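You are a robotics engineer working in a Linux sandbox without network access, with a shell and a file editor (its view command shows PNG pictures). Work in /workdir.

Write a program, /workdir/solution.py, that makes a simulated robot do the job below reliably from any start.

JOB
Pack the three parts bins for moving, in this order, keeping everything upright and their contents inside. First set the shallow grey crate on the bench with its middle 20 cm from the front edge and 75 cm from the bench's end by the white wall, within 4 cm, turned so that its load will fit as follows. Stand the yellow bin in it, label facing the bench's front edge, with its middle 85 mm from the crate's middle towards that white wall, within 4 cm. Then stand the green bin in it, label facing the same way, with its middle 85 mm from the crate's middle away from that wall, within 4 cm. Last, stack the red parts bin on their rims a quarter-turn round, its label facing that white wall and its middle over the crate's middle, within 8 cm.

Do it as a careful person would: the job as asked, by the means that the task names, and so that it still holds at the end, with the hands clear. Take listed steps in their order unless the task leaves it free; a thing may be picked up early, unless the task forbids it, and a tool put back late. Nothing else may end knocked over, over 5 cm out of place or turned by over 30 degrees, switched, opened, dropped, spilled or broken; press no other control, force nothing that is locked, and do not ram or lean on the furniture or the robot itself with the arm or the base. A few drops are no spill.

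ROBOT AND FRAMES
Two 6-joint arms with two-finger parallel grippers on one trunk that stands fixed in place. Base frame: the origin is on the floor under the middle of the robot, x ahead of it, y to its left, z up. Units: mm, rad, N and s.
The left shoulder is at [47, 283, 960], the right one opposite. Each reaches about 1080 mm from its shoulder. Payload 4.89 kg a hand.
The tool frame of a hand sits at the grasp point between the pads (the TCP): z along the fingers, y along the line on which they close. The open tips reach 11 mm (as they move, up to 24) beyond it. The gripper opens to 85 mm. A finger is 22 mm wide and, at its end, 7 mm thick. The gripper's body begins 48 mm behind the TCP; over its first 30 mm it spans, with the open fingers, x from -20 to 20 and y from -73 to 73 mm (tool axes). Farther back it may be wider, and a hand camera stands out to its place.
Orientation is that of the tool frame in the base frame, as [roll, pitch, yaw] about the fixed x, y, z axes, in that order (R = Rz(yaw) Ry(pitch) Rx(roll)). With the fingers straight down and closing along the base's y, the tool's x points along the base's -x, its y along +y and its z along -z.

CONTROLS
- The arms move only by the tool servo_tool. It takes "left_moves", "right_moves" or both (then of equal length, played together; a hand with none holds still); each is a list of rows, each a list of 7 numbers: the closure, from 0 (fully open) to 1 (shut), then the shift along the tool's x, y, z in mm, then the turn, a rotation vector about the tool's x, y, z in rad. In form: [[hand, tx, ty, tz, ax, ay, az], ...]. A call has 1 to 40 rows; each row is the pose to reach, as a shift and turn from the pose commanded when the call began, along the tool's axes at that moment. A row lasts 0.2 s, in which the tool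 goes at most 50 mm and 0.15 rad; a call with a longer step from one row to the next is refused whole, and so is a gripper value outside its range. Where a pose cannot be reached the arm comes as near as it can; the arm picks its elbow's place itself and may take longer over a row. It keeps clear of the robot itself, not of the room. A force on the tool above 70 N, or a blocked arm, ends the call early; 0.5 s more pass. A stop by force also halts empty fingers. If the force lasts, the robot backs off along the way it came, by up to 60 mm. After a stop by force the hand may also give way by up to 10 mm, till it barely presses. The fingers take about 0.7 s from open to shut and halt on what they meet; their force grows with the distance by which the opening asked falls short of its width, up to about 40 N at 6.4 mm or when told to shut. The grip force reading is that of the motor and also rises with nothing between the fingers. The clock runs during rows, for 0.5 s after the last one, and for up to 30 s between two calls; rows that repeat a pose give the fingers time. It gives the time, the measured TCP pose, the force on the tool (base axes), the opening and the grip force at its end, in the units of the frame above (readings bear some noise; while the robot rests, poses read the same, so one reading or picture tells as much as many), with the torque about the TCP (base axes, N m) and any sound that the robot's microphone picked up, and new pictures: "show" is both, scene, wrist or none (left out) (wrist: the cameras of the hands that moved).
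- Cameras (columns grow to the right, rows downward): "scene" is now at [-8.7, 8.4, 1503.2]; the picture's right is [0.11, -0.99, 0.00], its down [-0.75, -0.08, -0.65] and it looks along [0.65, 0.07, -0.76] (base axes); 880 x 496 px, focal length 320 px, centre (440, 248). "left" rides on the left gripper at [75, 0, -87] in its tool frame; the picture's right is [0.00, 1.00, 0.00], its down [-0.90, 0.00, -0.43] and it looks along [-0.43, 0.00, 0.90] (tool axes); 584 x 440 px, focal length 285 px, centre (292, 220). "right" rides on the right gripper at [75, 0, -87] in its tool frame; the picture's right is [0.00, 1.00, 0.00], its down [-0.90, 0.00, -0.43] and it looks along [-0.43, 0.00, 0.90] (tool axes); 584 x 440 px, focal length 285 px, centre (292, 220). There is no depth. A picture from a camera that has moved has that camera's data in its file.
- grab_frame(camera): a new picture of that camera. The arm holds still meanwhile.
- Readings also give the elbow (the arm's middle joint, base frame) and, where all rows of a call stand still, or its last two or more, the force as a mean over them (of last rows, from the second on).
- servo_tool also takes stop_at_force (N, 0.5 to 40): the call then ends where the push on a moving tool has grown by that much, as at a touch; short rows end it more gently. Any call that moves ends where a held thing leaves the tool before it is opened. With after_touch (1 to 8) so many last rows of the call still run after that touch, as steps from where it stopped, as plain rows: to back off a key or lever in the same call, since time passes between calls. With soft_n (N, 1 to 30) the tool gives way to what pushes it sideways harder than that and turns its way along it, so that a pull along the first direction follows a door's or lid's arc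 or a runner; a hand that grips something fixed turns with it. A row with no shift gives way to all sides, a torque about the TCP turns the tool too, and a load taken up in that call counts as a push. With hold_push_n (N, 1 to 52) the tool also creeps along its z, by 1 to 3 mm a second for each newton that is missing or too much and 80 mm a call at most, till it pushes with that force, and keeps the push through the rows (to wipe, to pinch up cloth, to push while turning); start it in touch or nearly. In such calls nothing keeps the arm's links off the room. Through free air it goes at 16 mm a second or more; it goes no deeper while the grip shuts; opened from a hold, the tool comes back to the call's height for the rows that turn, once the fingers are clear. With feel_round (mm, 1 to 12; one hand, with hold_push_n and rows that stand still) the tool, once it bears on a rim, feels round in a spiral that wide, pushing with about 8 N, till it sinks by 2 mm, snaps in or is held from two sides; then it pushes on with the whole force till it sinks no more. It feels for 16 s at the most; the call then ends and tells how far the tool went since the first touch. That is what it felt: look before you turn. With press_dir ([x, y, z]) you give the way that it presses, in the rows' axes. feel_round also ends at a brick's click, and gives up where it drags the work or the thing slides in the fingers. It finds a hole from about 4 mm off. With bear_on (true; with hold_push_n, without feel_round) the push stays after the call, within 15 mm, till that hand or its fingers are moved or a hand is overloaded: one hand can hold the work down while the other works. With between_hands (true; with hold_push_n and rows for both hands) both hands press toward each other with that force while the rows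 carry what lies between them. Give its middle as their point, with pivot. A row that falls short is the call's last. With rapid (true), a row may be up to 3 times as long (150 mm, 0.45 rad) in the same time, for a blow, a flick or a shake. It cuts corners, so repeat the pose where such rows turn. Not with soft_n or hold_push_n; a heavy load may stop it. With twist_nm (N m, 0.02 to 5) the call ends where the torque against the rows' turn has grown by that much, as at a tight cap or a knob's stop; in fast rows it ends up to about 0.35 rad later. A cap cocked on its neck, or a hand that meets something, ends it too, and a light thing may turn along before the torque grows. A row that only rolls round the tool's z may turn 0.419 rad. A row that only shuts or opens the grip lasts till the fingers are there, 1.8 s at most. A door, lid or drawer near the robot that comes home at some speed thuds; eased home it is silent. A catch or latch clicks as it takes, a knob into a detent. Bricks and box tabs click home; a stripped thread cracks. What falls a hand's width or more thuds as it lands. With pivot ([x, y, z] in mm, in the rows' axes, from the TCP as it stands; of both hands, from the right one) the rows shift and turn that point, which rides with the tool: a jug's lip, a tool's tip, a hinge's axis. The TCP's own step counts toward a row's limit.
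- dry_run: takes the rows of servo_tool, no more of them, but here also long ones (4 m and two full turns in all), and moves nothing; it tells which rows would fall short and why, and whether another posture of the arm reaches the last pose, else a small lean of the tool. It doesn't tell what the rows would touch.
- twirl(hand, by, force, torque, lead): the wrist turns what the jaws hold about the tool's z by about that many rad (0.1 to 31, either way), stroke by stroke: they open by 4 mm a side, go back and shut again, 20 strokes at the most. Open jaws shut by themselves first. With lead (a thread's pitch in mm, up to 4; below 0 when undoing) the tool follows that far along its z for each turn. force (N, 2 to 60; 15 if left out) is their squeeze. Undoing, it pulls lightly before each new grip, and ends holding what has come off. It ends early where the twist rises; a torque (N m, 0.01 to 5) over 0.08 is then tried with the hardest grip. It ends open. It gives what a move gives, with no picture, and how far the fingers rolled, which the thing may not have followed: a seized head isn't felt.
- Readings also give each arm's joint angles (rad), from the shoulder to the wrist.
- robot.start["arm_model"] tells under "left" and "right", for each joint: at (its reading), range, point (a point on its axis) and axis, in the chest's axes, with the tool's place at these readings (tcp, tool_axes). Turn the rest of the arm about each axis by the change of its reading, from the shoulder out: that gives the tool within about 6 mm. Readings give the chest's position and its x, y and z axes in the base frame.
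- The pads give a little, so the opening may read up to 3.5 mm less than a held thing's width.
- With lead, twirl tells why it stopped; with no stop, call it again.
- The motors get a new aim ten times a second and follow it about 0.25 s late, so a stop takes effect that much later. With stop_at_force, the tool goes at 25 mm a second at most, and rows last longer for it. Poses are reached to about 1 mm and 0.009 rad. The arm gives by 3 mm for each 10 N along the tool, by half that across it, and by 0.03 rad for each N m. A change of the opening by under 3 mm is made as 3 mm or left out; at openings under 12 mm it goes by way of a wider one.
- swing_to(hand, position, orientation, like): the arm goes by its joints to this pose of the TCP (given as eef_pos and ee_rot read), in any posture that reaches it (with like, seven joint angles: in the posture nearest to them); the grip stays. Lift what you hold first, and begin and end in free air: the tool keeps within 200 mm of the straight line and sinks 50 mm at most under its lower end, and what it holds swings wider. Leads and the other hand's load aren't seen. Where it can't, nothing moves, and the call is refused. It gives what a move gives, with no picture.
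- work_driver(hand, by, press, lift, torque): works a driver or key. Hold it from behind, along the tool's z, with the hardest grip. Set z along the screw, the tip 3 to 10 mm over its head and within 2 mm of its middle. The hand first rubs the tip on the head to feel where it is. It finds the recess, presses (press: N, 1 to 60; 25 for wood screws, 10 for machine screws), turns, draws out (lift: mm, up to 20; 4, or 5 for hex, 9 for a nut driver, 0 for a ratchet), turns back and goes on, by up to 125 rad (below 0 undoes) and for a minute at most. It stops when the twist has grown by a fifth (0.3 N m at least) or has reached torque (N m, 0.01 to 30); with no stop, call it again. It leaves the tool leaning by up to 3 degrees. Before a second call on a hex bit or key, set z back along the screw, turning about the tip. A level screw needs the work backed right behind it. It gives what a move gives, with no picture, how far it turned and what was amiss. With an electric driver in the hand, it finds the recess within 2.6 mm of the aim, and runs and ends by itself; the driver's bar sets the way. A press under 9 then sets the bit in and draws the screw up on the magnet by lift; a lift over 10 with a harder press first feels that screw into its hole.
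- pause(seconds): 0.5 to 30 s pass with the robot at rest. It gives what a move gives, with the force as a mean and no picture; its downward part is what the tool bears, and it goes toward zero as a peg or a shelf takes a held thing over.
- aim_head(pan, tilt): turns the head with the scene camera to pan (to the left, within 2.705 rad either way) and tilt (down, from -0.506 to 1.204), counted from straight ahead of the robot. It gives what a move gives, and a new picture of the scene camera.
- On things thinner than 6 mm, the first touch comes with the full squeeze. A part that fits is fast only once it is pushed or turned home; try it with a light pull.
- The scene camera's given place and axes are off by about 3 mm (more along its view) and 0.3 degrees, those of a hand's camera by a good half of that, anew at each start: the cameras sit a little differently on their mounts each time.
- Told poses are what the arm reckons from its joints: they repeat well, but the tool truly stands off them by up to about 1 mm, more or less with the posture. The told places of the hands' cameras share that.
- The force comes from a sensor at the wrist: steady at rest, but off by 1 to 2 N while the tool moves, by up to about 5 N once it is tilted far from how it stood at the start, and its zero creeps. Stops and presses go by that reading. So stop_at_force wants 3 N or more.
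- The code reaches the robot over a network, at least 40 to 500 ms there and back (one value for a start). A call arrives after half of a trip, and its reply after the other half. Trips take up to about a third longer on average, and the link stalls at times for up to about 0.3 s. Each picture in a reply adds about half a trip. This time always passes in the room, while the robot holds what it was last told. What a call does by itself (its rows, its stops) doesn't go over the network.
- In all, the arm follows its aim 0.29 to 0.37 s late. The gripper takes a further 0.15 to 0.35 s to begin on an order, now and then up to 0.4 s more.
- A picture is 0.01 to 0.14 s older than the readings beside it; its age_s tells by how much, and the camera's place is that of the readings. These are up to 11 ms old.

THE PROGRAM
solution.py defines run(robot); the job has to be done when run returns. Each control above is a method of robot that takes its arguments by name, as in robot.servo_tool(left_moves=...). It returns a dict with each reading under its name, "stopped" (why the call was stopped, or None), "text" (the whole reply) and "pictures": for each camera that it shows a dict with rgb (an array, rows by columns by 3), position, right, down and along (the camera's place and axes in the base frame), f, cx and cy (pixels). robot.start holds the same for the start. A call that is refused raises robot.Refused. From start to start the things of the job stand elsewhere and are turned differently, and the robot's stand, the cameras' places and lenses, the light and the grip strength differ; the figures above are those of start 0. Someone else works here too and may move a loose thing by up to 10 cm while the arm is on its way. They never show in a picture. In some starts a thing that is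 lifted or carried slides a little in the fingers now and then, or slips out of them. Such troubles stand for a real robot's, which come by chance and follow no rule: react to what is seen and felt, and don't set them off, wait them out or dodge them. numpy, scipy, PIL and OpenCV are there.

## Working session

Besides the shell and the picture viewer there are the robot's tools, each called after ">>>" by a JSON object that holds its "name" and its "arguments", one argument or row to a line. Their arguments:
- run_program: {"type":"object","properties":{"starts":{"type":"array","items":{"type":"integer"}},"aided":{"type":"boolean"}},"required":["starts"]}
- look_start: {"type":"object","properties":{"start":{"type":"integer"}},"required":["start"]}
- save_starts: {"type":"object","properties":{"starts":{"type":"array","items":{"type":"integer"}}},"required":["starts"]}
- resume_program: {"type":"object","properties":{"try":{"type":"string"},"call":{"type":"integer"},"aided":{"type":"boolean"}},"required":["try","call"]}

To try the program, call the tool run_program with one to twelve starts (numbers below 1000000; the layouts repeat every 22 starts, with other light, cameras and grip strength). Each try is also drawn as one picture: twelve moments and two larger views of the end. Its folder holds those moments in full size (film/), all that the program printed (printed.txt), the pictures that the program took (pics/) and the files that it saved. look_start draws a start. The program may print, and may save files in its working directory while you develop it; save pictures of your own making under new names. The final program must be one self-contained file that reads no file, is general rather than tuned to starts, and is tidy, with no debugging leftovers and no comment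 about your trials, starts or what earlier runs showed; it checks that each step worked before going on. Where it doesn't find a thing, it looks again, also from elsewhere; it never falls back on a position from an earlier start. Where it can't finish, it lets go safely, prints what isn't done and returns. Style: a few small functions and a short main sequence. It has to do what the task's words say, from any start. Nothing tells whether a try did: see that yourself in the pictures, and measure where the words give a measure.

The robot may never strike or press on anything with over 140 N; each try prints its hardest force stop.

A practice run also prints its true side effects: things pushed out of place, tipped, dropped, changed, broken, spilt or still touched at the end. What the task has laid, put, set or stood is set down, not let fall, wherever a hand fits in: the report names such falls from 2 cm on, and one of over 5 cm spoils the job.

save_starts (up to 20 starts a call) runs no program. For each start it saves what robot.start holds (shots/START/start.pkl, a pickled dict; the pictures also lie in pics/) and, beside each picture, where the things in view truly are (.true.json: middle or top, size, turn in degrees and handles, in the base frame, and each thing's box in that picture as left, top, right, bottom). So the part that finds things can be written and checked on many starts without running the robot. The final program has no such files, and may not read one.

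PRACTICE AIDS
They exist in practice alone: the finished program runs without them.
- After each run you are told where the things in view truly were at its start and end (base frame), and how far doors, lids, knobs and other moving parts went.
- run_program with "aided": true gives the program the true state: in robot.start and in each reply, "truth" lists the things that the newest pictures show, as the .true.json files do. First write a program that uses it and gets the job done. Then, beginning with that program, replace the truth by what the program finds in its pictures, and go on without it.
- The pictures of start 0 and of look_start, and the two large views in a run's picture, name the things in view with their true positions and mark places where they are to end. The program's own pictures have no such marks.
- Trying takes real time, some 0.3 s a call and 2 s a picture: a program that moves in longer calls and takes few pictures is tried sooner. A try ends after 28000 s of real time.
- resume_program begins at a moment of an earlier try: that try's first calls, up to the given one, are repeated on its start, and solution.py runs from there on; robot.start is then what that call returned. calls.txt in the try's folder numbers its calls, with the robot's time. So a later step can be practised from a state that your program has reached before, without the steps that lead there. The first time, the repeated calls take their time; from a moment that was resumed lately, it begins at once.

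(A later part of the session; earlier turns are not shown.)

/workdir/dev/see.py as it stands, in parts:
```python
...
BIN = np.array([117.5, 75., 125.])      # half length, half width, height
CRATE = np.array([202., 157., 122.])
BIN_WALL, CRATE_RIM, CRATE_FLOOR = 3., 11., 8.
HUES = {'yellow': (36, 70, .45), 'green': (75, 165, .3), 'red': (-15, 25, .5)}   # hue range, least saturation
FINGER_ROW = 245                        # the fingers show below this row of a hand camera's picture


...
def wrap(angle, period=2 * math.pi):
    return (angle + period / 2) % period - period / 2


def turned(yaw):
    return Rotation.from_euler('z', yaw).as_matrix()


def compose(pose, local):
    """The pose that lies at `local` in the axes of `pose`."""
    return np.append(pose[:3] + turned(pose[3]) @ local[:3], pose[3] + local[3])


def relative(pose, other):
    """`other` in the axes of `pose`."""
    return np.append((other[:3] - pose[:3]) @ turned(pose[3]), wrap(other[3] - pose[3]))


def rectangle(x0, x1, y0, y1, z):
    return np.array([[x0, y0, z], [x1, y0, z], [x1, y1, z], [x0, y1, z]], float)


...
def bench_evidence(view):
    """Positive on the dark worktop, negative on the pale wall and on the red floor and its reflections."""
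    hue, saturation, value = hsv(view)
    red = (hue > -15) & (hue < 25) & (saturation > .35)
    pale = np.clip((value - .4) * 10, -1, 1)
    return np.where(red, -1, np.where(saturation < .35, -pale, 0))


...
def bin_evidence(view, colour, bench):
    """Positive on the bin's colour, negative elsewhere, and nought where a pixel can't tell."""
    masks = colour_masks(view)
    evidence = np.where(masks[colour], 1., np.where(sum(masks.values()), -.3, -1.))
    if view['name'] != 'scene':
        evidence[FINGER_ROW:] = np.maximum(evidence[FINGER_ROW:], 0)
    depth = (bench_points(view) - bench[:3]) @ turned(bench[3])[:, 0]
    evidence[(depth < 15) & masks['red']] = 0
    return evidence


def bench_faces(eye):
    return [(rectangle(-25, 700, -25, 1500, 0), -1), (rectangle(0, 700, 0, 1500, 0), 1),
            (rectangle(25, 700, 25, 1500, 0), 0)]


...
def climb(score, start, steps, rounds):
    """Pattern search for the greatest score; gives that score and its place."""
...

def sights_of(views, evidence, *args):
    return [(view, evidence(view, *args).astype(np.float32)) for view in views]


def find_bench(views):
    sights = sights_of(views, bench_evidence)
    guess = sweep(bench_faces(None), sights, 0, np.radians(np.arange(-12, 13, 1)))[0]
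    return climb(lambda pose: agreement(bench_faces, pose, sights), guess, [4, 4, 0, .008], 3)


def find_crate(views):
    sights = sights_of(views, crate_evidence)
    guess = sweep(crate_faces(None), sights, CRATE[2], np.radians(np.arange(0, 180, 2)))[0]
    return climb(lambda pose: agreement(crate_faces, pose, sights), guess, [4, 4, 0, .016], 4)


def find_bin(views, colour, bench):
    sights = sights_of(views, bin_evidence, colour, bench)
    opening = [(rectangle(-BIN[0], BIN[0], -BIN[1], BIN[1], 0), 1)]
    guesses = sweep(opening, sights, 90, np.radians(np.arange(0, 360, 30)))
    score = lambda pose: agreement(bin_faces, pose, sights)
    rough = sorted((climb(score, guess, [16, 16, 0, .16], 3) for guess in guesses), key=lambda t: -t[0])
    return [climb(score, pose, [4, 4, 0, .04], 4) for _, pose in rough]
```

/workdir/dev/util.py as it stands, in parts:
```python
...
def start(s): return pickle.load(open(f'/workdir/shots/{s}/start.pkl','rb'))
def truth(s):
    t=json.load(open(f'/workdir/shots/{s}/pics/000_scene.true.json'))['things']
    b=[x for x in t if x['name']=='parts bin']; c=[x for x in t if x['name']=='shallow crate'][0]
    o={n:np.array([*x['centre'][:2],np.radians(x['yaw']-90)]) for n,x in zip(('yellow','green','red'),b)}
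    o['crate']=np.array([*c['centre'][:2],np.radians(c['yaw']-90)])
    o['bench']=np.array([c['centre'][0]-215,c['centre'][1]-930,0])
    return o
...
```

View /workdir/view/a.png

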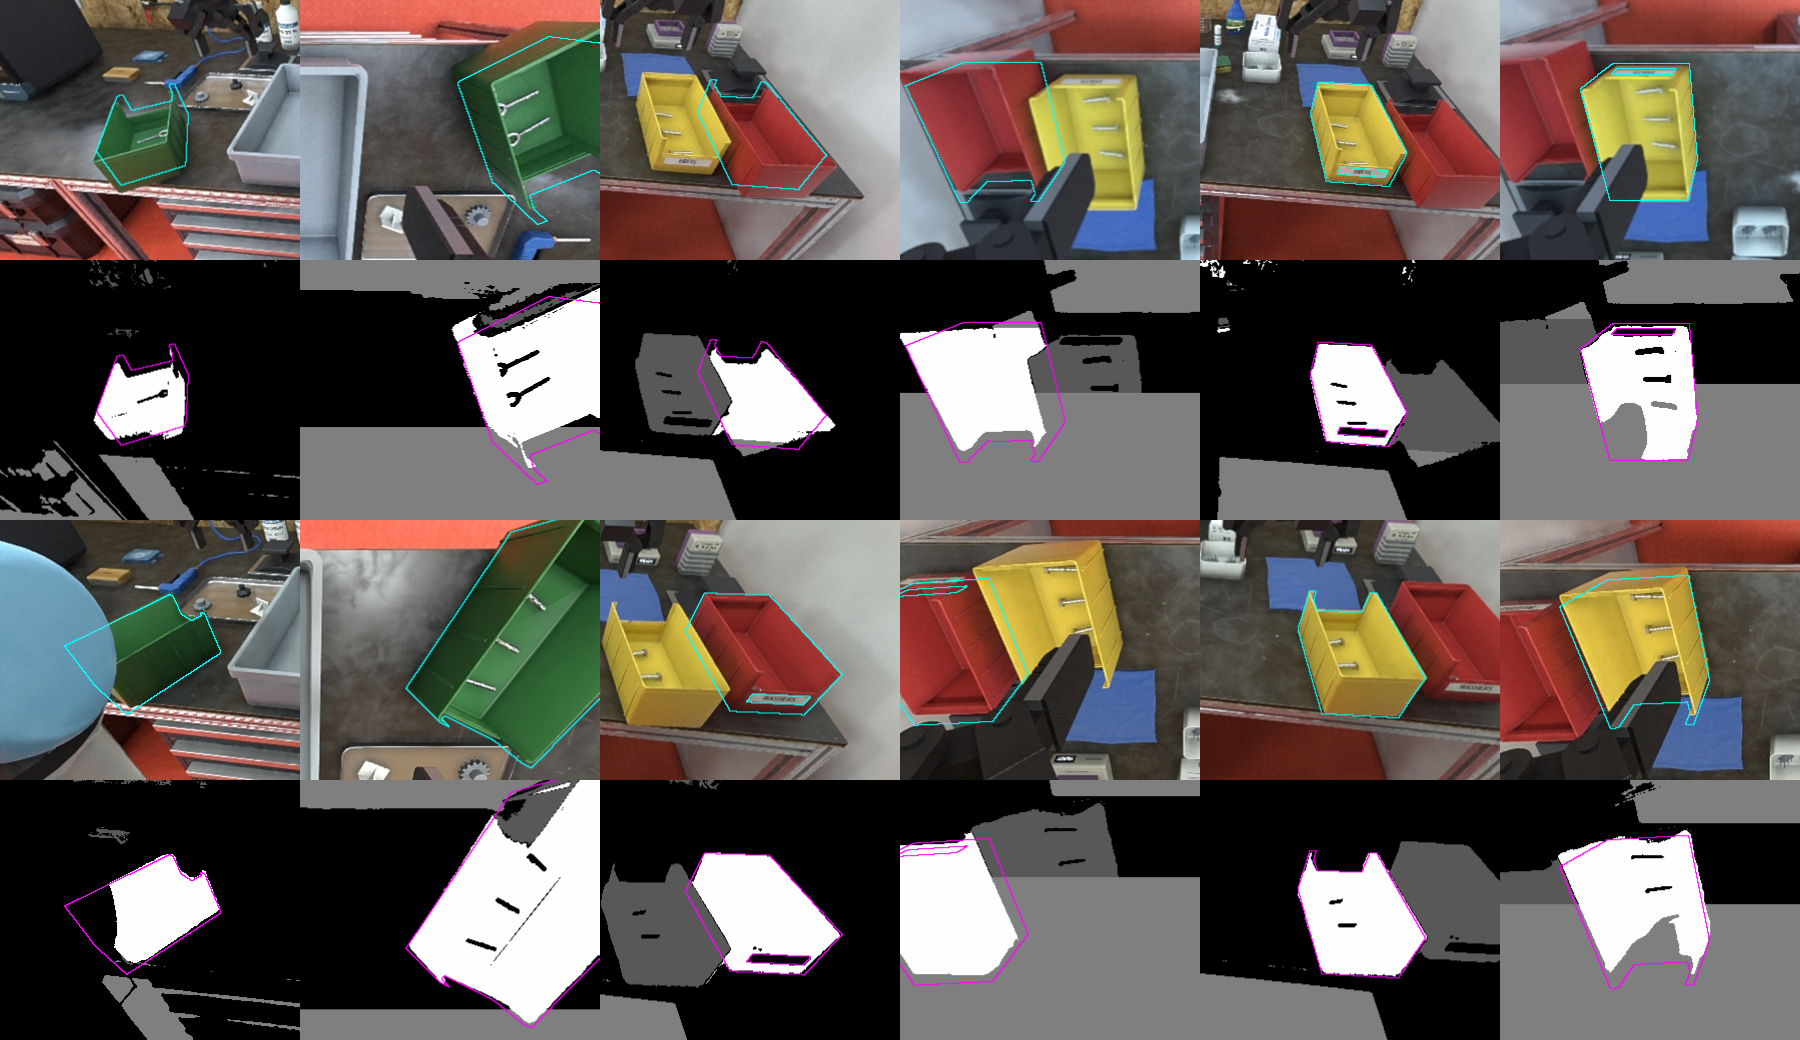

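```bash
cd /workdir/dev; python3 - <<'EOF'
s=open('see.py').read()
s=s.replace("""FINGER_ROW = 245                        # the fingers show below this row of a hand camera's picture
""","")
s=s.replace("'yellow': (36, 70, .45), 'green': (75, 165, .3), 'red': (-15, 25, .5)","'yellow': (33, 68, .45), 'green': (68, 165, .3), 'red': (-15, 25, .5)")
s=s.replace("""    return np.where(red, -1, np.where(saturation < .35, -pale, 0))""","""    return np.where(red, -.5, np.where(saturation < .35, -pale, 0))""")
s=s.replace("""    if view['name'] != 'scene':
        evidence[FINGER_ROW:] = np.maximum(evidence[FINGER_ROW:], 0)
""","")
s=s.replace("""    return [(rectangle(-25, 700, -25, 1500, 0), -1), (rectangle(0, 700, 0, 1500, 0), 1),
            (rectangle(25, 700, 25, 1500, 0), 0)]""","""    return [(rectangle(-30, 600, -200, 1400, 0), -1), (rectangle(0, 600, 0, 1400, 0), 1),
            (rectangle(30, 600, 30, 1400, 0), 0)]""")
s=s.replace("""def sights_of(views, evidence, *args):
    return [(view, evidence(view, *args).astype(np.float32)) for view in views]
""","""def unhidden(view):
    \"\"\"One where a camera sees past its own hand's fingers, else nought.\"\"\"
    mask = np.ones(view['rgb'].shape[:2], np.float32)
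    if view['opening'] is not None:
        gap = .0043 * view['opening'] - .03
        finger = np.array([[gap, .07], [gap + .13, .07], [gap + .25, .3], [gap + .45, .3], [1.3, .5], [1.3, 1],
                           [0, 1], [0, .65], [gap, .65]])
        for side in (-1, 1):
            cv2.fillPoly(mask, [np.int32(finger * [side, 1] * view['f'] + [view['cx'], view['cy']])], 0)
    return mask


def sights_of(views, evidence, *args):
    return [(view, evidence(view, *args).astype(np.float32) * unhidden(view)) for view in views]
""")
s=s.replace("""    return [climb(score, pose, [4, 4, 0, .04], 4) for _, pose in rough]""","""    return climb(score, rough[0][1], [4, 4, 0, .04], 4)""")
open('see.py','w').write(s)
EOF
cat > act.py <<'EOF'


# ---------------------------------------------------------------- the arms

SHOULDERS = {'left': np.array([60., 420., 960.]), 'right': np.array([60., -420., 960.])}
WRIST_RANGE = 2.95
DEPTH = 15.


class Failed(Exception):
    pass


def heading(hand, pose):
    """The direction of the arm's plane when its fingers point down at this pose."""
    x, y = pose[:2] - SHOULDERS[hand][:2]
    offset = math.asin(min(1, 134 / math.hypot(x, y)))
    return math.atan2(y, x) + (offset if hand == 'left' else -offset)


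def spare_reach(hand, pose):
    """How far the arm is from being stretched out at this pose."""
    x, y, z = pose[:3] - SHOULDERS[hand]
    return 817 - math.hypot(math.sqrt(max(0, x * x + y * y - 134 ** 2)) - 100, z + 242)


def unwound(hand, pose):
    """The same pose, with the yaw counted so that the wrist is nearest to the middle of its range."""
    ahead = heading(hand, pose)
    return np.append(pose[:3], ahead + wrap(pose[3] - ahead))


def between(corners, step=35., turn=.12):
    """Evenly spaced poses along straight legs."""
    path = [corners[0]]
    for a, b in zip(corners, corners[1:]):
        count = math.ceil(max(np.linalg.norm((b - a)[:3]) / step, abs(b[3] - a[3]) / turn, 1e-6))
        path += [a + (b - a) * k / count for k in range(1, count + 1)]
    return np.array(path)


def raised(pose, height):
    return np.array([pose[0], pose[1], height, pose[3]])


class Arms:
    def __init__(self, robot):
        self.robot, self.reading = robot, robot.start
        self.closure = {'left': 0., 'right': 0.}

    def tool(self, hand):
        return (np.array(self.reading[hand + '_eef_pos']),
                Rotation.from_euler('xyz', self.reading[hand + '_ee_rot']).as_matrix())

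    def pose(self, hand):
        position, axes = self.tool(hand)
        return unwound(hand, np.append(position, math.atan2(-axes[0, 1], axes[1, 1])))

    def row(self, hand, pose):
        position, axes = self.tool(hand)
        turn = Rotation.from_matrix(axes.T @ turned(pose[3]) @ np.diag([-1., 1., -1.]))
        return [self.closure[hand], *((pose[:3] - position) @ axes).tolist(), *turn.as_rotvec().tolist()]

    def follow(self, paths, **options):
        """Takes the hands through their poses together; tells why it stopped early, if it did."""
        count = max(map(len, paths.values()))
        for first in range(0, count, 20):
            rows = {hand + '_moves': [self.row(hand, path[min(k, len(path) - 1)])
                                      for k in range(first, min(first + 20, count))] for hand, path in paths.items()}
            self.reading = self.robot.servo_tool(**rows, **options)
            LOG(self, 'move', list(paths))
            if self.reading['stopped']:
                return self.reading['stopped']
        return None

    def go(self, goals, step=40., **options):
        return self.follow({hand: between([self.pose(hand), unwound(hand, goal)], step, .13)[1:]
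                            for hand, goal in goals.items()}, **options)

    def travel(self, goals, floor):
        """Moves empty hands to their goals by way of a safe height."""
        paths = {}
        for hand, goal in goals.items():
            here, goal = self.pose(hand), unwound(hand, goal)
            paths[hand] = between([here, raised(here, max(here[2], floor)), raised(goal, max(goal[2], floor)), goal],
                                  42, .13)[1:]
        stopped = self.follow(paths)
        if stopped:
            raise Failed(stopped)

    def jaws(self, hands, opening):
        for hand in hands:
            self.closure[hand] = 1 - opening / 85
        self.reading = self.robot.servo_tool(**{hand + '_moves': [[self.closure[hand]] + [0] * 6] for hand in hands})
        LOG(self, 'jaws', hands)

    def views(self, *cameras):
        out = []
        for camera in cameras:
            r = self.robot.grab_frame(camera=camera)
            TRUTH(self, r)
            out.append(dict(r['pictures'][camera], opening=self.reading.get(camera + '_gripper_width')))
        return out


# ---------------------------------------------------------------- planning

def distance(pose, size, points):
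    """How far points lie outside a thing's outline in plan; negative inside."""
    beyond = np.abs((points[..., :2] - pose[:2]) @ turned(pose[3])[:2, :2]) - size[:2]
    return np.linalg.norm(np.maximum(beyond, 0), axis=-1) + np.minimum(beyond.max(-1), 0)


def size_of(name):
    return CRATE if name == 'crate' else BIN


def finger_room(tool, others):
    """The gap between the middle line of the fingers and the nearest wall of another thing."""
    line = np.array([compose(tool, np.array([x, 0, 0, 0])) for x in (-14, 0, 14)])
    gaps = [np.abs(distance(pose, size_of(name) - 5.5, line)).min() - 5.5 if name == 'crate'
            else distance(pose, BIN, line).min()
            for name, pose in others.items() if pose[2] + size_of(name)[2] > tool[2] - 30]
    return min(gaps, default=100.)


def tool_path(hand, path, grip):
    tools = np.array([compose(pose, grip) for pose in path])
    tools[:, 3] += unwound(hand, tools[0])[3] - tools[0, 3]
    return tools


def grip_cost(hand, path, grip, others):
    """How awkward it is to take a thing along this path by this grip; infinite where it can't be done."""
    tools = tool_path(hand, path, grip)
    reach = min(spare_reach(hand, tool) for tool in tools)
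    twist = max(abs(tool[3] - heading(hand, tool)) for tool in tools)
    room = min(finger_room(tools[0], others), finger_room(tools[-1], others))
    if reach < 4 or twist > WRIST_RANGE or room < 14:
        return math.inf
    return max(0, 45 - reach) + 3 * max(0, 35 - room) + 3 * twist


def outline(pose, size):
    a, b, _ = size
    ring = between([np.array([x, y, 0, 0]) for x, y in ((a, b), (-a, b), (-a, -b), (a, -b), (a, b))], 20)
    return pose[:3] + ring[:, :3] @ turned(pose[3]).T


def crate_path(crate, goal, bench, bins):
    best = None
    for across in np.linspace(0, 1, 7):
        via = compose(bench, np.array([130, relative(bench, goal + across * (crate - goal))[1], 35, 0]))
        turning = [np.append(via[:3], pose[3]) for pose in (crate, goal)] if abs(goal[3] - crate[3]) > .2 else []
        path = between([crate, raised(crate, via[2]), *turning, raised(goal, via[2]), goal], 25, .08)
        room = np.sort([min(distance(pose, CRATE, outline(b, BIN)).min() for b in bins.values()) for pose in path])
        value = np.minimum(room, 40).mean() + room[0]
        if best is None or value > best[0]:
            best = value, room[0], path
    return best[1:]


def plan_crate(crate, goal, bench, bins):
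    a, b, h = CRATE - [CRATE_RIM / 2, CRATE_RIM / 2, DEPTH]
    spots = [(x, side * b, h, 0) for x in range(-150, 151, 30) for side in (-1, 1)]
    spots += [(side * a, y, h, math.pi / 2) for y in range(-105, 106, 30) for side in (-1, 1)]
    grips = [np.array(spot) + [0, 0, 0, flip] for spot in spots for flip in (0, math.pi)]
    plans = []
    turn = wrap(goal[3] - crate[3], math.pi)
    for turn in [turn] + [turn - math.copysign(math.pi, turn)] * int(abs(turn) > 1):
        room, path = crate_path(crate, np.append(goal[:3], crate[3] + turn), bench, bins)
        usable = {hand: [(cost, grip, tool_path(hand, path, grip)) for grip in grips
                         if (cost := grip_cost(hand, path, grip, bins)) < math.inf] for hand in SHOULDERS}
        for (cost_l, left, tools_l), (cost_r, right, tools_r) in itertools.product(usable['left'], usable['right']):
            span = np.linalg.norm((left - right)[:2])
            if span > 290 and (tools_l - tools_r)[:, 1].min() > 100:
                off_middle = abs(left[0] * right[1] - left[1] * right[0]) / span
                plans.append((cost_l + cost_r + off_middle + 10 * max(0, 10 - room), path, {'left': left, 'right': right}))
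    if not plans:
        raise Failed('no two grips on the crate are within reach')
    return min(plans, key=lambda plan: plan[0])


def bin_path(start, goal, height):
    via = start + (goal - start) * [.6, .6, 0, 1]
    return between([start, raised(start, height), raised(via, height), raised(goal, height), goal], 25, .09)


def plan_bin(hands, start, goal, others):
    height = max([pose[2] + size_of(name)[2] for name, pose in others.items()]) + 22
    plans = []
    for hand, along, side, flip in itertools.product(hands, (-5, -30, 20), (-1, 1), (0, math.pi)):
        grip = np.array([along, side * (BIN[1] - BIN_WALL / 2), BIN[2] - DEPTH, flip])
        turn = unwound(hand, compose(goal, grip))[3] - unwound(hand, compose(start, grip))[3]
        path = bin_path(start, np.append(goal[:3], start[3] + turn), height)
        plans.append((grip_cost(hand, path, grip, others) + 8 * abs(turn) + abs(along + 5), path, {hand: grip}))
    best = min(plans, key=lambda plan: plan[0])
    if best[0] == math.inf:
        raise Failed('no grip on the bin is within reach')
    return best
EOF
cat > main1.py <<'EOF'


# ---------------------------------------------------------------- dev
np.set_printoptions(precision=1, suppress=True, linewidth=200)
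SEEN = []
def LOG(arms, tag, hands):
    l = arms.reading
    print(f"  {l['time']:.1f} {tag}", *[f"{h[0]} {np.array(l[h+'_eef_pos'])} {np.degrees(arms.pose(h)[3]):.0f} F{l[h+'_ft_force']} M{l[h+'_moment']} w{l[h+'_gripper_width']}/{l[h+'_gripper_force']}" for h in hands], l['stopped'] or '')
def TRUTH(arms, r):
    t = [(x['name'][:5], *x['centre'], x['yaw'], x['tilt']) for x in r.get('truth', []) if x['name'] in ('parts bin', 'shallow crate')]
    new = [x for x in t if x not in SEEN]
    SEEN.extend(new)
    if new: print('    TRUE', arms.reading['time'], new)
def show(name, p): print('  SEEN', name, p[:3], round(np.degrees(wrap(p[3] + np.pi / 2)), 1))

PARK = {'left': np.array([380., 280, 1330, 0]), 'right': np.array([380., -280, 1330, 0])}

def over(hand, pose):
    p = np.array([pose[0], pose[1], 1250, 0])
    while spare_reach(hand, p) < 15:
        p[:3] += .02 * (SHOULDERS[hand] - p[:3])
    return p

def carry(arms, name, path, grips, opening):
    hands = list(grips)
    tools = {h: tool_path(h, path, g) for h, g in grips.items()}
    arms.travel({h: t[0] + [0, 0, 60, 0] for h, t in tools.items()}, 1050)
    arms.jaws(hands, opening)
    arms.views('scene', *hands)
    arms.go({h: t[0] for h, t in tools.items()}, 20, stop_at_force=10)
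    arms.jaws(hands, 0)
    arms.views('scene', *hands)
    top = np.flatnonzero(path[:, 2] > path[:, 2].max() - 1e-3)
    for a, b in ((1, top[0] + 1), (top[0] + 1, top[-1] + 1)):
        stop = arms.follow({h: t[a:b] for h, t in tools.items()})
        arms.reading = arms.robot.pause(seconds=.5); LOG(arms, 'pause', hands)
        arms.views('scene', *hands)
        if stop: raise Failed(stop)
    arms.go({h: t[-1] - [0, 0, 8, 0] for h, t in tools.items()}, 10, stop_at_force=9)
    arms.jaws(hands, 15 if name != 'crate' else 26)
    arms.go({h: arms.pose(h) + [0, 0, 45, 0] for h in hands}, 15)
    arms.views('scene', *hands)

def job(arms):
    robot = arms.robot
    arms.travel(PARK, 1100)
    robot.aim_head(pan=0, tilt=.75)
    views = arms.views('scene', 'left', 'right')
    bench = find_bench(views[:1])[1]; show('bench', bench)
    things = {'crate': find_crate(views)[1], **{c: find_bin(views, c, bench)[1] for c in HUES}}
    for n, p in things.items(): show(n, p)
    arms.travel({'left': over('left', things['crate'] - [90, 0, 0, 0]), 'right': over('right', compose(bench, np.array([110, 250, 0, 0])))}, 1100)
    views = arms.views('left', 'right')
    bench = find_bench(views)[1]; show('bench', bench)
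    things['crate'] = find_crate(views[:1])[1]; show('crate', things['crate'])
    goal = compose(bench, np.array([200, 750, 0, math.pi / 2]))
    cost, path, grips = plan_crate(things['crate'], goal, bench, {c: things[c] for c in HUES})
    print('PLAN crate', cost, grips, np.degrees(path[-1, 3] - path[0, 3]))
    carry(arms, 'crate', path, grips, 32)
    arms.jaws(['left', 'right'], 85)
    arms.travel({'left': over('left', goal - [90, -40, 0, 0]), 'right': PARK['right']}, 1100)
    crate = find_crate(arms.views('left', 'scene'))[1]
    crate[3] = bench[3] + wrap(crate[3] - bench[3] - math.pi / 2, math.pi) + math.pi / 2
    things['crate'] = crate; show('crate', crate)
    frame = crate - [0, 0, 0, math.pi / 2]
    for colour, hand, local in (('yellow', 'right', [-8, -85, 8, math.pi]), ('green', 'left', [-8, 85, 8, math.pi]), ('red', 'right', [38, 0, 133, -math.pi / 2])):
        other = 'left' if hand == 'right' else 'right'
        arms.travel({hand: over(hand, things[colour]), other: PARK[other]}, 1050)
        things[colour] = find_bin(arms.views(hand, 'scene'), colour, bench)[1]; show(colour, things[colour])
        goal = compose(frame, np.array(local))
        cost, path, grips = plan_bin([hand], things[colour], goal, {n: p for n, p in things.items() if n != colour})
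        print('PLAN', colour, cost, grips, np.degrees(path[-1, 3] - path[0, 3]))
        carry(arms, colour, path, grips, 24)
        things[colour] = goal
        if colour != 'red':
            arms.go({hand: arms.pose(hand) + [0, 0, 30, 0]}); arms.jaws([hand], 85)
    arms.travel(PARK, 1100)
    arms.views('scene')

def run(robot):
    try:
        job(Arms(robot))
    except Failed as e:
        print('FAILED', e)
EOF
cat see.py act.py main1.py > ../solution.py
cat > t_plan.py <<'EOF'
import sys,time; sys.path.insert(0,'/workdir')
from util import truth
from solution import *
for s in range(22):
    t={k:np.array([v[0],v[1],850,v[2]]) for k,v in truth(s).items()}; bench=t.pop('bench'); t0=time.time()
    goal = compose(bench, np.array([200, 750, 0, math.pi / 2])); out=f'{s}'
    try:
        cost,path,g=plan_crate(t['crate'],goal,bench,{c:t[c] for c in HUES}); out+=f" crate {cost:.0f} {g['left'][:2]} {g['right'][:2]} {np.degrees(path[-1,3]-path[0,3]):.0f}"
    except Failed as e: out+=' crate FAIL'
    t['crate']=goal; frame=goal-[0,0,0,math.pi/2]
    for colour, hand, local in (('yellow', 'right', [-8, -85, 8, math.pi]), ('green', 'left', [-8, 85, 8, math.pi]), ('red', 'right', [38, 0, 133, -math.pi / 2])):
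        goal = compose(frame, np.array(local))
        try:
            cost,path,g=plan_bin([hand],t[colour],goal,{n:p for n,p in t.items() if n!=colour}); out+=f" | {colour} {cost:.0f} {g[hand][:2]} {np.degrees(path[-1,3]-path[0,3]):.0f}"
        except Failed: out+=f' | {colour} FAIL'
        t[colour]=goal
    print(out,f'{time.time()-t0:.1f}')
EOF
python3 t_plan.py
```

```text
0 crate 29 [-150.  -151.5] [150.  151.5] 90 | yellow 7 [ -5.  -73.5] 0 | green 17 [ -5.  -73.5] -62 | red 15 [ -5.  -73.5] 81 0.5
1 crate 54 [-120.  -151.5] [196.5 105. ] 90 | yellow 39 [-5.  73.5] 163 | green 96 [-5.  73.5] -181 | red 14 [ -5.  -73.5] 19 0.5
2 crate 62 [-120.  -151.5] [196.5 105. ] 90 | yellow 50 [ 20.  -73.5] 0 | green 11 [ -5.  -73.5] -14 | red 60 [ -5.  -73.5] -168 0.5
3 crate 29 [-150.  -151.5] [150.  151.5] 90 | yellow 7 [ -5.  -73.5] 0 | green 35 [ -5.  -73.5] -150 | red 16 [ -5.  -73.5] 83 0.5
4 crate 13 [-150.  -151.5] [150.  151.5] 90 | yellow 1 [ -5.  -73.5] -0 | green 23 [ -5.  -73.5] -87 | red 17 [ -5.  -73.5] -80 0.5
5 crate 62 [-120.  -151.5] [196.5 105. ] 90 | yellow 8 [-5.  73.5] 1 | green 11 [ -5.  -73.5] -18 | red 57 [ -5.  -73.5] -142 0.5
6 crate 9 [-150.  -151.5] [150.  151.5] 90 | yellow 1 [ -5.  -73.5] 0 | green 20 [ -5.  -73.5] -79 | red 15 [ -5.  -73.5] -60 0.5
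7 crate 9 [-150.  -151.5] [150.  151.5] 90 | yellow 1 [ -5.  -73.5] 0 | green 12 [ -5.  -73.5] -23 | red 7 [ -5.  -73.5] -6 0.5
8 crate 10 [-150.  -151.5] [150.  151.5] 90 | yellow 1 [ -5.  -73.5] 0 | green 16 [ -5.  -73.5] 33 | red 10 [ -5.  -73.5] 42 0.5
9 crate 54 [-120.  -151.5] [196.5 105. ] 90 | yellow 8 [-5.  73.5] 0 | green 28 [ -5.  -73.5] 101 | red 23 [ -5.  -73.5] 94 0.5
10 crate 13 [-150.  -151.5] [150.  151.5] 90 | yellow 7 [ -5.  -73.5] 36 | green 9 [ -5.  -73.5] -3 | red 18 [ -5.  -73.5] -88 0.5
11 crate 29 [-150.  -151.5] [150.  151.5] 90 | yellow 7 [ -5.  -73.5] 0 | green 23 [ -5.  -73.5] -88 | red 10 [ -5.  -73.5] 45 0.5
12 crate 54 [-120.  -151.5] [196.5 105. ] 90 | yellow 39 [-5.  73.5] -162 | green 12 [ -5.  -73.5] 16 | red 14 [ -5.  -73.5] -14 0.5
13 crate 62 [-120.  -151.5] [196.5 105. ] 90 | yellow 8 [-5.  73.5] 1 | green FAIL | red 44 [ -5.  -73.5] 66 0.5
14 crate 9 [-150.  -151.5] [150.  151.5] 90 | yellow 1 [ -5.  -73.5] 0 | green 78 [-5.  73.5] -210 | red 19 [ -5.  -73.5] -93 0.5
15 crate 29 [-150.  -151.5] [150.  151.5] 90 | yellow 7 [ -5.  -73.5] 0 | green 10 [ -5.  -73.5] -10 | red 9 [ -5.  -73.5] 36 0.5
16 crate 9 [-150.  -151.5] [150.  151.5] 90 | yellow 33 [ -5.  -73.5] 176 | green 35 [ -5.  -73.5] -155 | red 16 [ -5.  -73.5] 87 0.5
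17 crate 29 [-150.  -151.5] [150.  151.5] 90 | yellow 7 [ -5.  -73.5] 0 | green 15 [ -5.  -73.5] 30 | red 12 [ -5.  -73.5] -41 0.5
18 crate 29 [-150.  -151.5] [150.  151.5] 90 | yellow 7 [ -5.  -73.5] 0 | green 9 [ -5.  -73.5] -4 | red 30 [ -5.  -73.5] 185 0.5
19 crate 29 [-150.  -151.5] [150.  151.5] 90 | yellow 7 [ -5.  -73.5] 0 | green 36 [ -5.  -73.5] -157 | red 8 [ -5.  -73.5] -14 0.5
20 crate 54 [-120.  -151.5] [196.5 105. ] 90 | yellow 8 [-5.  73.5] 0 | green 27 [ -5.  -73.5] -108 | red 28 [ -5.  -73.5] -116 0.5
21 crate 29 [-150.  -151.5] [150.  151.5] 90 | yellow 7 [ -5.  -73.5] 0 | green 10 [ -5.  -73.5] 2 | red 13 [ -5.  -73.5] 64 0.5
```

>>> {"name": "run_program", "arguments": {
  "starts": [0,1,2],
  "aided": true
}}

```text
start 0: the program ran to its end; ended at 177 s after 119 calls; force stops 0; side effects: none; picture: runs/004_start0/film.png
truly, at the start (base frame, mm): shallow crate middle [715.0, 230.0, 911.0], turned -90.0 degrees; finishing end top [800.0, 100.0, 850.0], turned -90.0 degrees; parts bin middle [640.0, -300.0, 912.0], turned -90.0 degrees; parts bin middle [604.0, 581.0, 912.0], turned -28.0 degrees; parts bin middle [643.0, -504.0, 912.0], turned -81.0 degrees
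truly, at the end (base frame, mm): shallow crate middle [714.0, 50.0, 911.0], turned -1.0 degrees; finishing end top [800.0, 100.0, 850.0], turned -90.0 degrees; parts bin middle [708.0, -34.0, 917.0], turned -91.0 degrees; parts bin middle [704.0, 137.0, 917.0], turned -91.0 degrees; parts bin middle [752.0, 52.0, 1042.0], turned -1.0 degrees
truly, parts that move: top drawer unit drawer slides from 0 (shut) to 375 (open) mm: 0 at the start, 0 to 0 on the way, 0 at the end
.4 move l [713.6 209.8 965.2] -1 F[0.0, -0.4, -2.1] M[-0.06, -0.01, 0.03] w2.8/35.5 stopped in row 16 (left hand): the force on the tool changed by as much as was asked; the commanded pose now lies on the row's line, as far along as the tool got
  131.9 jaws l [713.6 209.6 965.3] -1 F[0.2, -0.2, 0.2] M[0.02, 0.01, 0.04] w14.9/0.0 
  133.4 move l [ 713.6  209.7 1009.9] -1 F[0.1, -0.2, -0.6] M[0.02, 0.0, -0.01] w14.9/0.1 
    TRUE 133.4 [('parts', 704.0, 137.0, 917.0, -91.0, 0)]
  135.3 move l [ 713.7  209.6 1040. ] -1 F[-0.2, -0.2, -0.4] M[0.05, -0.01, 0.05] w14.9/0.0 
  137.4 jaws l [ 713.7  209.6 1039.9] -1 F[0.0, -0.1, -0.5] M[0.03, 0.0, 0.03] w85.2/0.2 
  140.9 move r [ 641.6 -503.9 1250. ] 0 F[-0.2, -0.2, 0.5] M[0.02, -0.03, -0.01] w85.2/0.1 l [ 379.   280.1 1329.7] -0 F[0.3, 0.0, -0.7] M[-0.01, 0.05, 0.03] w85.2/0.0 
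  SEEN red [ 641.5 -504.5  850. ] -81.1
PLAN red 21.367867270092912 {'right': array([ -5. , -73.5, 110. ,   3.1])} 80.04220397977612
  144.8 move r [ 635.5 -430.2 1020.3] 9 F[0.6, -0.1, 0.7] M[0.02, 0.08, 0.0] w85.2/0.1 
  146.7 jaws r [ 635.3 -430.2 1020.2] 9 F[0.4, -0.3, 0.4] M[0.04, 0.04, -0.01] w24.5/0.0 
  150.8 move r [ 635.4 -431.3  959.9] 9 F[-0.2, -0.3, 1.0] M[0.05, -0.02, -0.01] w24.5/0.0 
  152.5 jaws r [ 635.4 -431.3  960.2] 9 F[-0.3, -0.2, 0.9] M[-0.39, 0.03, -0.1] w2.8/35.9 
    TRUE 152.5 [('parts', 643.0, -504.0, 913.0, -81.0, 0)]
  155.6 move r [ 634.8 -431.7 1115. ] 9 F[0.3, -0.3, -4.0] M[0.29, 0.08, -0.01] w2.8/35.8 
  157.0 pause r [ 634.9 -431.7 1115. ] 9 F[0.0, -0.3, -4.0] M[0.29, 0.04, -0.01] w2.8/35.4 
    TRUE 157.0 [('parts', 642.0, -503.0, 1065.0, -81.0, 2)]
  162.7 move r [ 651.9  -76.7 1113.6] 89 F[0.0, 0.2, -2.8] M[-0.02, 0.24, 0.0] w2.8/35.3 
  164.8 move r [ 677.    57.2 1114.2] 89 F[0.1, -0.4, -3.0] M[0.06, 0.24, -0.01] w2.8/35.5 
  166.0 pause r [ 677.    57.  1114.2] 89 F[0.0, -0.3, -3.3] M[0.04, 0.23, -0.02] w2.8/36.0 
    TRUE 166.0 [('parts', 749.0, 52.0, 1064.0, -1.0, 2)]
  168.9 move r [ 679.1   57.2 1090.2] 89 F[-1.7, 0.2, 4.3] M[-0.08, -0.18, 0.0] w2.8/35.7 
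  170.8 jaws r [ 679.1   57.  1090.2] 89 F[-0.4, 0.4, 0.5] M[-0.07, -0.05, -0.01] w14.9/0.0 
  172.4 move r [ 679.4   57.9 1130.8] 89 F[0.0, 0.1, 0.4] M[-0.02, 0.01, -0.02] w14.9/0.1 
    TRUE 172.4 [('parts', 708.0, -34.0, 917.0, -91.0, 0), ('parts', 752.0, 52.0, 1042.0, -1.0, 0)]
  176.8 move l [ 379.9  279.9 1329.9] 0 F[0.3, 0.3, 0.0] M[-0.04, 0.01, 0.01] w85.2/0.1 r [ 379.4 -280.5 1330.9] 0 F[0.0, 0.2, 0.5] M[-0.03, 0.0, -0.01] w14.9/0.1

start 1: the program ran to its end; ended at 188 s after 123 calls; force stops 0; side effects: none; picture: runs/004_start1/film.png
truly, at the start (base frame, mm): shallow crate middle [765.0, 180.0, 911.0], turned -90.0 degrees; finishing end top [850.0, 50.0, 850.0], turned -90.0 degrees; parts bin middle [665.0, -330.0, 912.0], turned 107.0 degrees; parts bin middle [693.0, 439.0, 912.0], turned 91.0 degrees; parts bin middle [712.0, -609.0, 912.0], turned -19.0 degrees
truly, at the end (base frame, mm): shallow crate middle [759.0, -41.0, 911.0], turned -1.0 degrees; finishing end top [850.0, 50.0, 850.0], turned -90.0 degrees; parts bin middle [772.0, -124.0, 917.0], turned -86.0 degrees; parts bin middle [760.0, 46.0, 917.0], turned -86.0 degrees; parts bin middle [811.0, -37.0, 1042.0], turned 4.0 degrees
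truly, parts that move: top drawer unit drawer slides from 0 (shut) to 375 (open) mm: 0 at the start, 0 to 0 on the way, 0 at the end; blow gun trigger turns from 0 (shut) to 12 (open) degrees: -0 at the start, -0 to -0 on the way, -0 at the end
as much as was asked; the commanded pose now lies on the row's line, as far along as the tool got
  143.6 jaws l [744.7 -27.4 965.4] 4 F[0.1, 0.2, 0.7] M[-0.03, 0.03, 0.01] w14.8/0.1 
  145.0 move l [ 744.7  -27.4 1009.8] 4 F[-0.1, 0.8, -1.8] M[-0.12, -0.01, 0.0] w14.8/0.0 
    TRUE 145.0 [('parts', 772.0, -124.0, 917.0, -86.0, 0), ('parts', 760.0, 46.0, 917.0, -86.0, 0)]
  146.6 move l [ 744.6  -27.5 1039.6] 4 F[-0.4, -0.1, -0.4] M[0.03, -0.04, 0.0] w14.8/0.1 
  148.4 jaws l [ 744.3  -27.8 1039.9] 4 F[0.1, 0.1, 0.2] M[-0.01, 0.02, 0.0] w84.6/0.1 
  152.4 move r [ 714.2 -603.6 1250. ] 0 F[0.1, 0.0, 0.0] M[-0.01, 0.01, 0.01] w85.0/0.1 l [ 379.6  280.1 1329.2] 0 F[0.0, 0.3, -0.1] M[-0.05, 0.01, 0.0] w84.6/0.1 
  SEEN red [ 712.5 -606.   850. ] -19.3
PLAN red 13.968040287759237 {'right': array([ -5. , -73.5, 110. ,   3.1])} 23.159778822224705
  156.8 move r [ 645.8 -575.9 1021. ] 70 F[0.3, 0.0, 0.1] M[0.0, 0.03, 0.01] w85.0/0.1 
  158.7 jaws r [ 645.9 -575.9 1020. ] 70 F[0.0, -0.3, -0.2] M[0.04, -0.01, 0.01] w24.6/0.1 
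  162.6 move r [ 644.3 -577.2  959.7] 71 F[0.3, 0.1, -0.5] M[-0.02, 0.04, 0.01] w24.6/0.0 
  164.2 jaws r [ 644.4 -577.4  960. ] 71 F[0.4, -0.2, 0.0] M[-0.01, -0.18, 0.09] w2.7/22.5 
    TRUE 164.2 [('parts', 711.0, -609.0, 913.0, -19.0, 0)]
  167.0 move r [ 646.8 -577.6 1114.5] 71 F[0.0, -0.1, -4.0] M[0.1, 0.21, 0.01] w2.7/22.5 
  168.2 pause r [ 646.5 -577.5 1114.9] 71 F[0.0, 0.0, -3.8] M[0.08, 0.21, 0.0] w2.7/22.9 
    TRUE 168.2 [('parts', 711.0, -608.0, 1064.0, -19.0, 3)]
  173.6 move r [ 724.4 -126.4 1114.3] 94 F[-0.2, -0.4, -4.2] M[0.06, 0.21, 0.02] w2.7/22.7 
  175.4 move r [ 738.2  -34.1 1114.9] 94 F[0.1, -0.5, -4.0] M[0.06, 0.24, 0.01] w2.7/22.5 
  176.6 pause r [ 738.2  -34.5 1114.9] 94 F[0.0, -0.3, -3.9] M[0.03, 0.23, 0.0] w2.7/22.8 
    TRUE 176.6 [('parts', 810.0, -38.0, 1065.0, 4.0, 2)]
  179.7 move r [ 738.1  -33.9 1090.3] 94 F[-0.2, 0.3, -1.9] M[-0.06, -0.07, 0.01] w2.7/22.6 stopped in row 3 (right hand): the force on the tool changed by as much as was asked; the commanded pose now lies on the row's line, as far along as the tool got
  181.2 jaws r [ 738.5  -33.9 1089.2] 94 F[0.1, -0.2, -0.1] M[0.02, 0.01, 0.02] w14.8/0.0 
  182.6 move r [ 738.4  -33.9 1134.9] 94 F[0.3, -0.1, -0.4] M[0.0, 0.03, 0.0] w14.8/0.0 
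    TRUE 182.6 [('parts', 811.0, -37.0, 1042.0, 4.0, 0)]
  187.2 move l [ 380.2  280.  1329.7] 0 F[0.2, -0.4, -0.3] M[0.06, 0.03, 0.0] w84.6/0.1 r [ 379.9 -280.9 1328.6] 0 F[0.6, 0.3, -0.5] M[-0.06, 0.07, 0.0] w14.8/0.0

start 2: the program ran to its end; ended at 11 s after 8 calls; force stops 0; side effects: none; picture: runs/004_start2/film.png
truly, at the start (base frame, mm): shallow crate middle [765.0, 230.0, 911.0], turned -90.0 degrees; finishing end top [850.0, 100.0, 850.0], turned -90.0 degrees; parts bin middle [690.0, -300.0, 912.0], turned -90.0 degrees; parts bin middle [680.0, 679.0, 912.0], turned -76.0 degrees; parts bin middle [711.0, -519.0, 912.0], turned 168.0 degrees
truly, at the end (base frame, mm): shallow crate middle [765.0, 230.0, 911.0], turned -90.0 degrees; finishing end top [850.0, 100.0, 850.0], turned -90.0 degrees; parts bin middle [690.0, -300.0, 912.0], turned -90.0 degrees; parts bin middle [680.0, 679.0, 912.0], turned -76.0 degrees; parts bin middle [711.0, -519.0, 912.0], turned 168.0 degrees; steel flat washer middle [716.0, -453.0, 855.0], turned 176.0 degrees; steel flat washer middle [711.0, -519.0, 855.0], turned 168.0 degrees; bolt middle [624.0, -308.0, 863.0], turned -82.0 degrees; bolt middle [690.0, -300.0, 863.0], turned -90.0 degrees; steel flat washer middle [705.0, -585.0, 855.0], turned 160.0 degrees; bolt middle [756.0, -292.0, 863.0], turned -98.0 degrees
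  2.3 move l [ 379.7  280.2 1329.9] -0 F[0.8, 0.4, 0.1] M[-0.05, 0.11, 0.0] w85.1/0.1 r [ 379.3 -280.1 1329.5] 0 F[0.3, 0.4, 0.3] M[-0.06, 0.06, 0.01] w85.1/0.0 
    TRUE 2.3 [('shall', 765.0, 230.0, 911.0, -90.0, 0), ('parts', 690.0, -300.0, 912.0, -90.0, 0), ('parts', 680.0, 679.0, 912.0, -76.0, 0), ('parts', 711.0, -519.0, 912.0, 168.0, 0)]
  SEEN bench [ 532. -691.  850.] 89.5
  SEEN crate [763.5 229.5 850. ] 90.0
  SEEN yellow [ 689.5 -299.   850. ] -90.0
  SEEN green [681.5 678.  850. ] -76.8
  SEEN red [ 713.5 -515.5  850. ] 167.2
  10.0 move l [ 673.8  229.2 1250. ] -0 F[0.3, 0.4, 0.0] M[-0.06, 0.05, 0.0] w85.1/0.0 r [ 644.5 -442.3 1249.6] 0 F[0.4, 0.4, 0.2] M[-0.05, 0.08, -0.02] w85.1/0.0 
  SEEN bench [ 521. -684.  850.] 77.8
  SEEN crate [761.  230.5 850. ] 90.0
FAILED no two grips on the crate are within reach
```

```bash
cd /workdir/runs; head -48 004_start0/printed.txt | cut -c1-200; echo; grep -E 'SEEN|PLAN' 004_start1/printed.txt; cd 004_start2/pics; ls; python3 -c "
import cv2,numpy as np,glob
f=sorted(glob.glob('*left.png'))[-1:]+sorted(glob.glob('*right.png'))[-1:]
cv2.imwrite('/workdir/view/a.png',np.hstack([cv2.imread(x) for x in f]))"
```

```text
  2.4 move l [ 380.   280.3 1329.9] -0 F[0.1, -0.7, -0.3] M[0.1, 0.01, 0.04] w85.2/0.0 r [ 379.2 -279.4 1330.2] 0 F[0.0, 0.5, 0.4] M[-0.09, 0.03, 0.0] w85.2/0.1 
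    TRUE 2.4 [('shall', 715.0, 230.0, 911.0, -90.0, 0), ('parts', 640.0, -300.0, 912.0, -90.0, 0), ('parts', 604.0, 581.0, 912.0, -28.0, 0), ('parts', 643.0, -504.0, 912.0, -81.0, 0)]
  SEEN bench [ 494. -702.  850.] 90.0
  SEEN crate [714. 232. 850.] 89.8
  SEEN yellow [ 639.5 -300.   850. ] -90.0
  SEEN green [607. 585. 850.] -28.1
  SEEN red [ 642.  -503.5  850. ] -81.0
  10.7 move l [ 624.1  232.1 1249.8] -0 F[-0.3, 0.1, -0.3] M[-0.04, -0.05, 0.02] w85.2/0.2 r [ 604.6 -452.8 1249.9] -0 F[-0.1, 0.3, 0.6] M[-0.05, -0.02, 0.0] w85.2/0.1 
  SEEN bench [ 499. -696.  850.] 89.0
  SEEN crate [714. 231. 850.] 90.0
PLAN crate 32.56819012715984 {'left': array([196.5, 105. , 107. ,   4.7]), 'right': array([-196.5, -105. ,  107. ,    4.7])} 89.00000000000001
  16.9 move l [ 909.9  336.9 1017.3] -90 F[-0.3, 0.1, 0.0] M[-0.02, -0.03, 0.01] w85.2/0.0 r [ 516.8  125.6 1017.2] -90 F[-0.1, -0.3, 0.8] M[0.04, -0.01, 0.0] w85.2/0.0 
  19.1 jaws l [ 909.9  336.8 1017.5] -90 F[-0.4, 0.1, -0.1] M[-0.02, -0.04, 0.02] w31.6/0.1 r [ 517.5  125.7 1017.4] -90 F[0.3, -0.3, 0.5] M[0.05, 0.05, 0.01] w31.9/0.0 
  23.6 move l [910.4 335.7 956.7] -90 F[-0.1, 0.0, 0.4] M[0.0, 0.01, 0.05] w31.6/0.2 r [517.5 125.7 956.5] -90 F[-0.2, -0.7, 0.6] M[0.09, -0.01, 0.01] w31.9/0.1 
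  25.3 jaws l [910.5 336.1 956.9] -90 F[1.7, 0.4, -0.1] M[-0.1, 0.2, 0.07] w10.8/40.0 r [517.2 125.7 956.5] -90 F[-1.4, -0.1, 1.6] M[-0.59, -0.14, -0.1] w10.5/39.8 
    TRUE 25.3 [('shall', 714.0, 230.0, 911.0, -90.0, 0)]
  27.7 move l [909.8 336.6 988.9] -90 F[4.4, 1.6, -4.5] M[-0.16, 0.66, 0.21] w10.8/39.9 r [516.9 126.3 989.3] -90 F[-4.0, -2.0, -4.8] M[0.16, -0.45, 0.01] w10.8/40.0 
  29.0 pause l [909.8 336.6 989. ] -90 F[4.2, 1.3, -4.5] M[-0.02, 0.56, 0.2] w10.8/40.2 r [516.8 126.3 989.5] -90 F[-3.9, -2.1, -4.6] M[0.13, -0.47, 0.05] w10.8/39.8 
    TRUE 29.0 [('shall', 713.0, 230.0, 944.0, -90.0, 0)]
  35.0 move l [642.7 334.4 988.3] -28 F[0.5, 0.4, -4.0] M[-0.46, 0.16, 0.06] w10.8/40.2 r [ 646.3 -111.1  991.2] -28 F[-0.3, -0.8, -4.3] M[0.41, -0.12, 0.09] w10.8/40.2 
  38.2 move l [609.7 248.7 992.7] -1 F[-0.5, 1.6, -4.9] M[-0.77, -0.37, 0.27] w10.8/39.7 r [ 813.1 -147.8  992.5] -1 F[0.3, -1.5, -3.5] M[1.0, 0.48, -0.04] w10.8/40.0 
  39.5 pause l [609.9 248.7 991.9] -1 F[-1.3, 2.4, -4.7] M[-0.8, -0.42, 0.23] w10.8/39.7 r [ 813.  -147.8  992.5] -1 F[0.9, -2.2, -3.6] M[0.95, 0.47, -0.04] w10.8/39.8 
    TRUE 39.5 [('shall', 713.0, 50.0, 947.0, -1.0, 0)]
  43.6 move l [611.  248.7 956.9] -1 F[-0.8, 1.9, -3.0] M[-0.75, -0.68, 0.3] w10.8/39.8 r [ 813.3 -147.8  957.1] -1 F[0.4, -1.3, -3.4] M[1.05, 0.24, -0.21] w10.8/39.9 stopped in row 5 (left hand): the
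  45.3 jaws l [609.7 248.9 956.8] -1 F[0.0, 0.0, 0.0] M[0.0, 0.03, 0.03] w26.4/0.0 r [ 814.4 -148.7  956.8] -1 F[0.0, 0.0, 0.6] M[0.03, 0.0, -0.02] w25.7/0.1 
  46.8 move l [ 609.5  248.7 1001.4] -1 F[0.0, 0.2, 0.0] M[-0.02, -0.02, 0.01] w26.4/0.1 r [ 813.8 -148.5 1001.3] -1 F[0.0, -0.1, 0.6] M[0.03, 0.01, -0.01] w25.7/0.1 
    TRUE 46.8 [('shall', 714.0, 50.0, 911.0, -1.0, 0)]
  49.9 jaws l [ 609.6  248.7 1001.3] -1 F[0.2, 0.3, 0.2] M[-0.06, 0.0, 0.02] w85.2/0.0 r [ 813.8 -148.5 1001.2] -1 F[0.1, 0.0, 0.3] M[0.01, 0.02, -0.01] w85.2/0.1 
  54.2 move l [ 621.9   92.5 1250.5] -0 F[0.0, 0.0, 0.1] M[-0.02, 0.0, 0.01] w85.2/0.1 r [ 380.5 -279.8 1330.2] -0 F[0.3, 0.3, 0.1] M[-0.04, 0.05, 0.0] w85.2/0.0 
  SEEN crate [713.5  51.5 850. ] 179.0
  58.3 move r [ 639.4 -300.  1249.9] -0 F[-0.4, -0.1, 0.2] M[0.02, -0.05, -0.01] w85.2/0.0 l [ 380.2  279.3 1331.2] 0 F[0.6, 0.2, -0.2] M[-0.04, 0.09, 0.0] w85.2/0.0 
  SEEN yellow [ 638. -301.  850.] -89.9
PLAN yellow 8.497953994547665 {'right': array([ -5. ,  73.5, 110. ,   3.1])} -1.111608275603744
  61.9 move r [ 643.1 -374.5 1020.7] 0 F[0.1, 0.4, 1.1] M[-0.04, 0.02, -0.01] w85.2/0.0 
  64.1 jaws r [ 643.2 -374.3 1020.4] 0 F[0.1, 0.4, 0.9] M[-0.05, 0.02, 0.0] w24.5/0.0 
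  68.2 move r [ 643.2 -374.4  959.7] 0 F[0.3, 0.1, 0.5] M[-0.01, 0.05, 0.0] w24.5/0.1 
  69.7 jaws r [ 643.2 -374.3  959.9] 0 F[-0.4, 0.8, 0.6] M[0.3, -0.27, 0.02] w2.8/35.8 
    TRUE 69.7 [('parts', 640.0, -302.0, 913.0, -90.0, 0)]
  72.6 move r [ 642.4 -373.1 1106.8] -0 F[-0.5, -0.2, -4.9] M[-0.28, -0.06, -0.02] w2.8/35.4 
  74.0 pause r [ 642.6 -372.7 1107.1] 0 F[-0.2, 0.1, -4.2] M[-0.33, -0.02, 0.0] w2.8/35.1 
    TRUE 74.0 [('parts', 639.0, -302.0, 1056.0, -89.0, 3)]
  78.1 move r [ 708.8 -107.2 1105.7] -1 F[0.0, -0.3, -4.6] M[-0.28, 0.01, -0.01] w2.8/35.2 
  79.4 pause r [ 708.6 -107.2 1106.2] -1 F[-0.1, -0.4, -4.5] M[-0.28, 0.01, -0.02] w2.8/35.6 
    TRUE 79.4 [('parts', 707.0, -36.0, 1056.0, -91.0, 2)]
  87.1 move r [ 707.6 -106.8  965.3] -1 F[0.6, 0.4, -1.0] M[0.05, 0.11, -0.01] w2.8/35.4 stopped in row 15 (right hand): the force on the tool changed by as much as was asked; the commanded pose now l
  88.6 jaws r [ 707.6 -106.6  965.4] -1 F[-0.5, 0.1, 0.6] M[-0.01, -0.08, 0.0] w14.9/0.1 
  90.1 move r [ 708.2 -106.8 1010.3] -1 F[0.0, -0.5, 0.1] M[0.05, 0.0, 0.0] w14.9/0.2 
    TRUE 90.1 [('parts', 706.0, -34.0, 917.0, -91.0, 0)]

  SEEN bench [ 553. -757.  850.] 89.9
  SEEN crate [766. 182. 850.] 89.7
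  SEEN yellow [ 667.5 -325.   850. ] 106.2
  SEEN green [698.5 448.  850. ] 92.4
  SEEN red [ 714.5 -604.   850. ] -19.9
  SEEN bench [ 548. -793.  850.] 89.0
  SEEN crate [765.5 180.5 850. ] 89.9
PLAN crate 439.1513170115943 {'left': array([120. , 151.5, 107. ,   0. ]), 'right': array([-196.5, -105. ,  107. ,    4.7])} 89.11459155902617
  SEEN crate [774. -37. 850.] -176.1
  SEEN yellow [ 666.5 -339.   850. ] 102.1
PLAN yellow 53.62066871092816 {'right': array([ -5. , -73.5, 110. ,   3.1])} 171.80766857876574
  SEEN green [694.5 440.5 850. ] 91.8
PLAN green 137.9752429315182 {'left': array([ 20. ,  73.5, 110. ,   3.1])} -177.91374918878694
  SEEN red [ 712.5 -606.   850. ] -19.3
PLAN red 13.968040287759237 {'right': array([ -5. , -73.5, 110. ,   3.1])} 23.159778822224705
000_left.json
000_left.png
000_right.json
000_right.png
000_scene.json
000_scene.png
002_scene.json
002_scene.png
003_scene.json
003_scene.png
004_left.json
004_left.png
005_right.json
005_right.png
008_left.json
008_left.png
009_right.json
009_right.png
```

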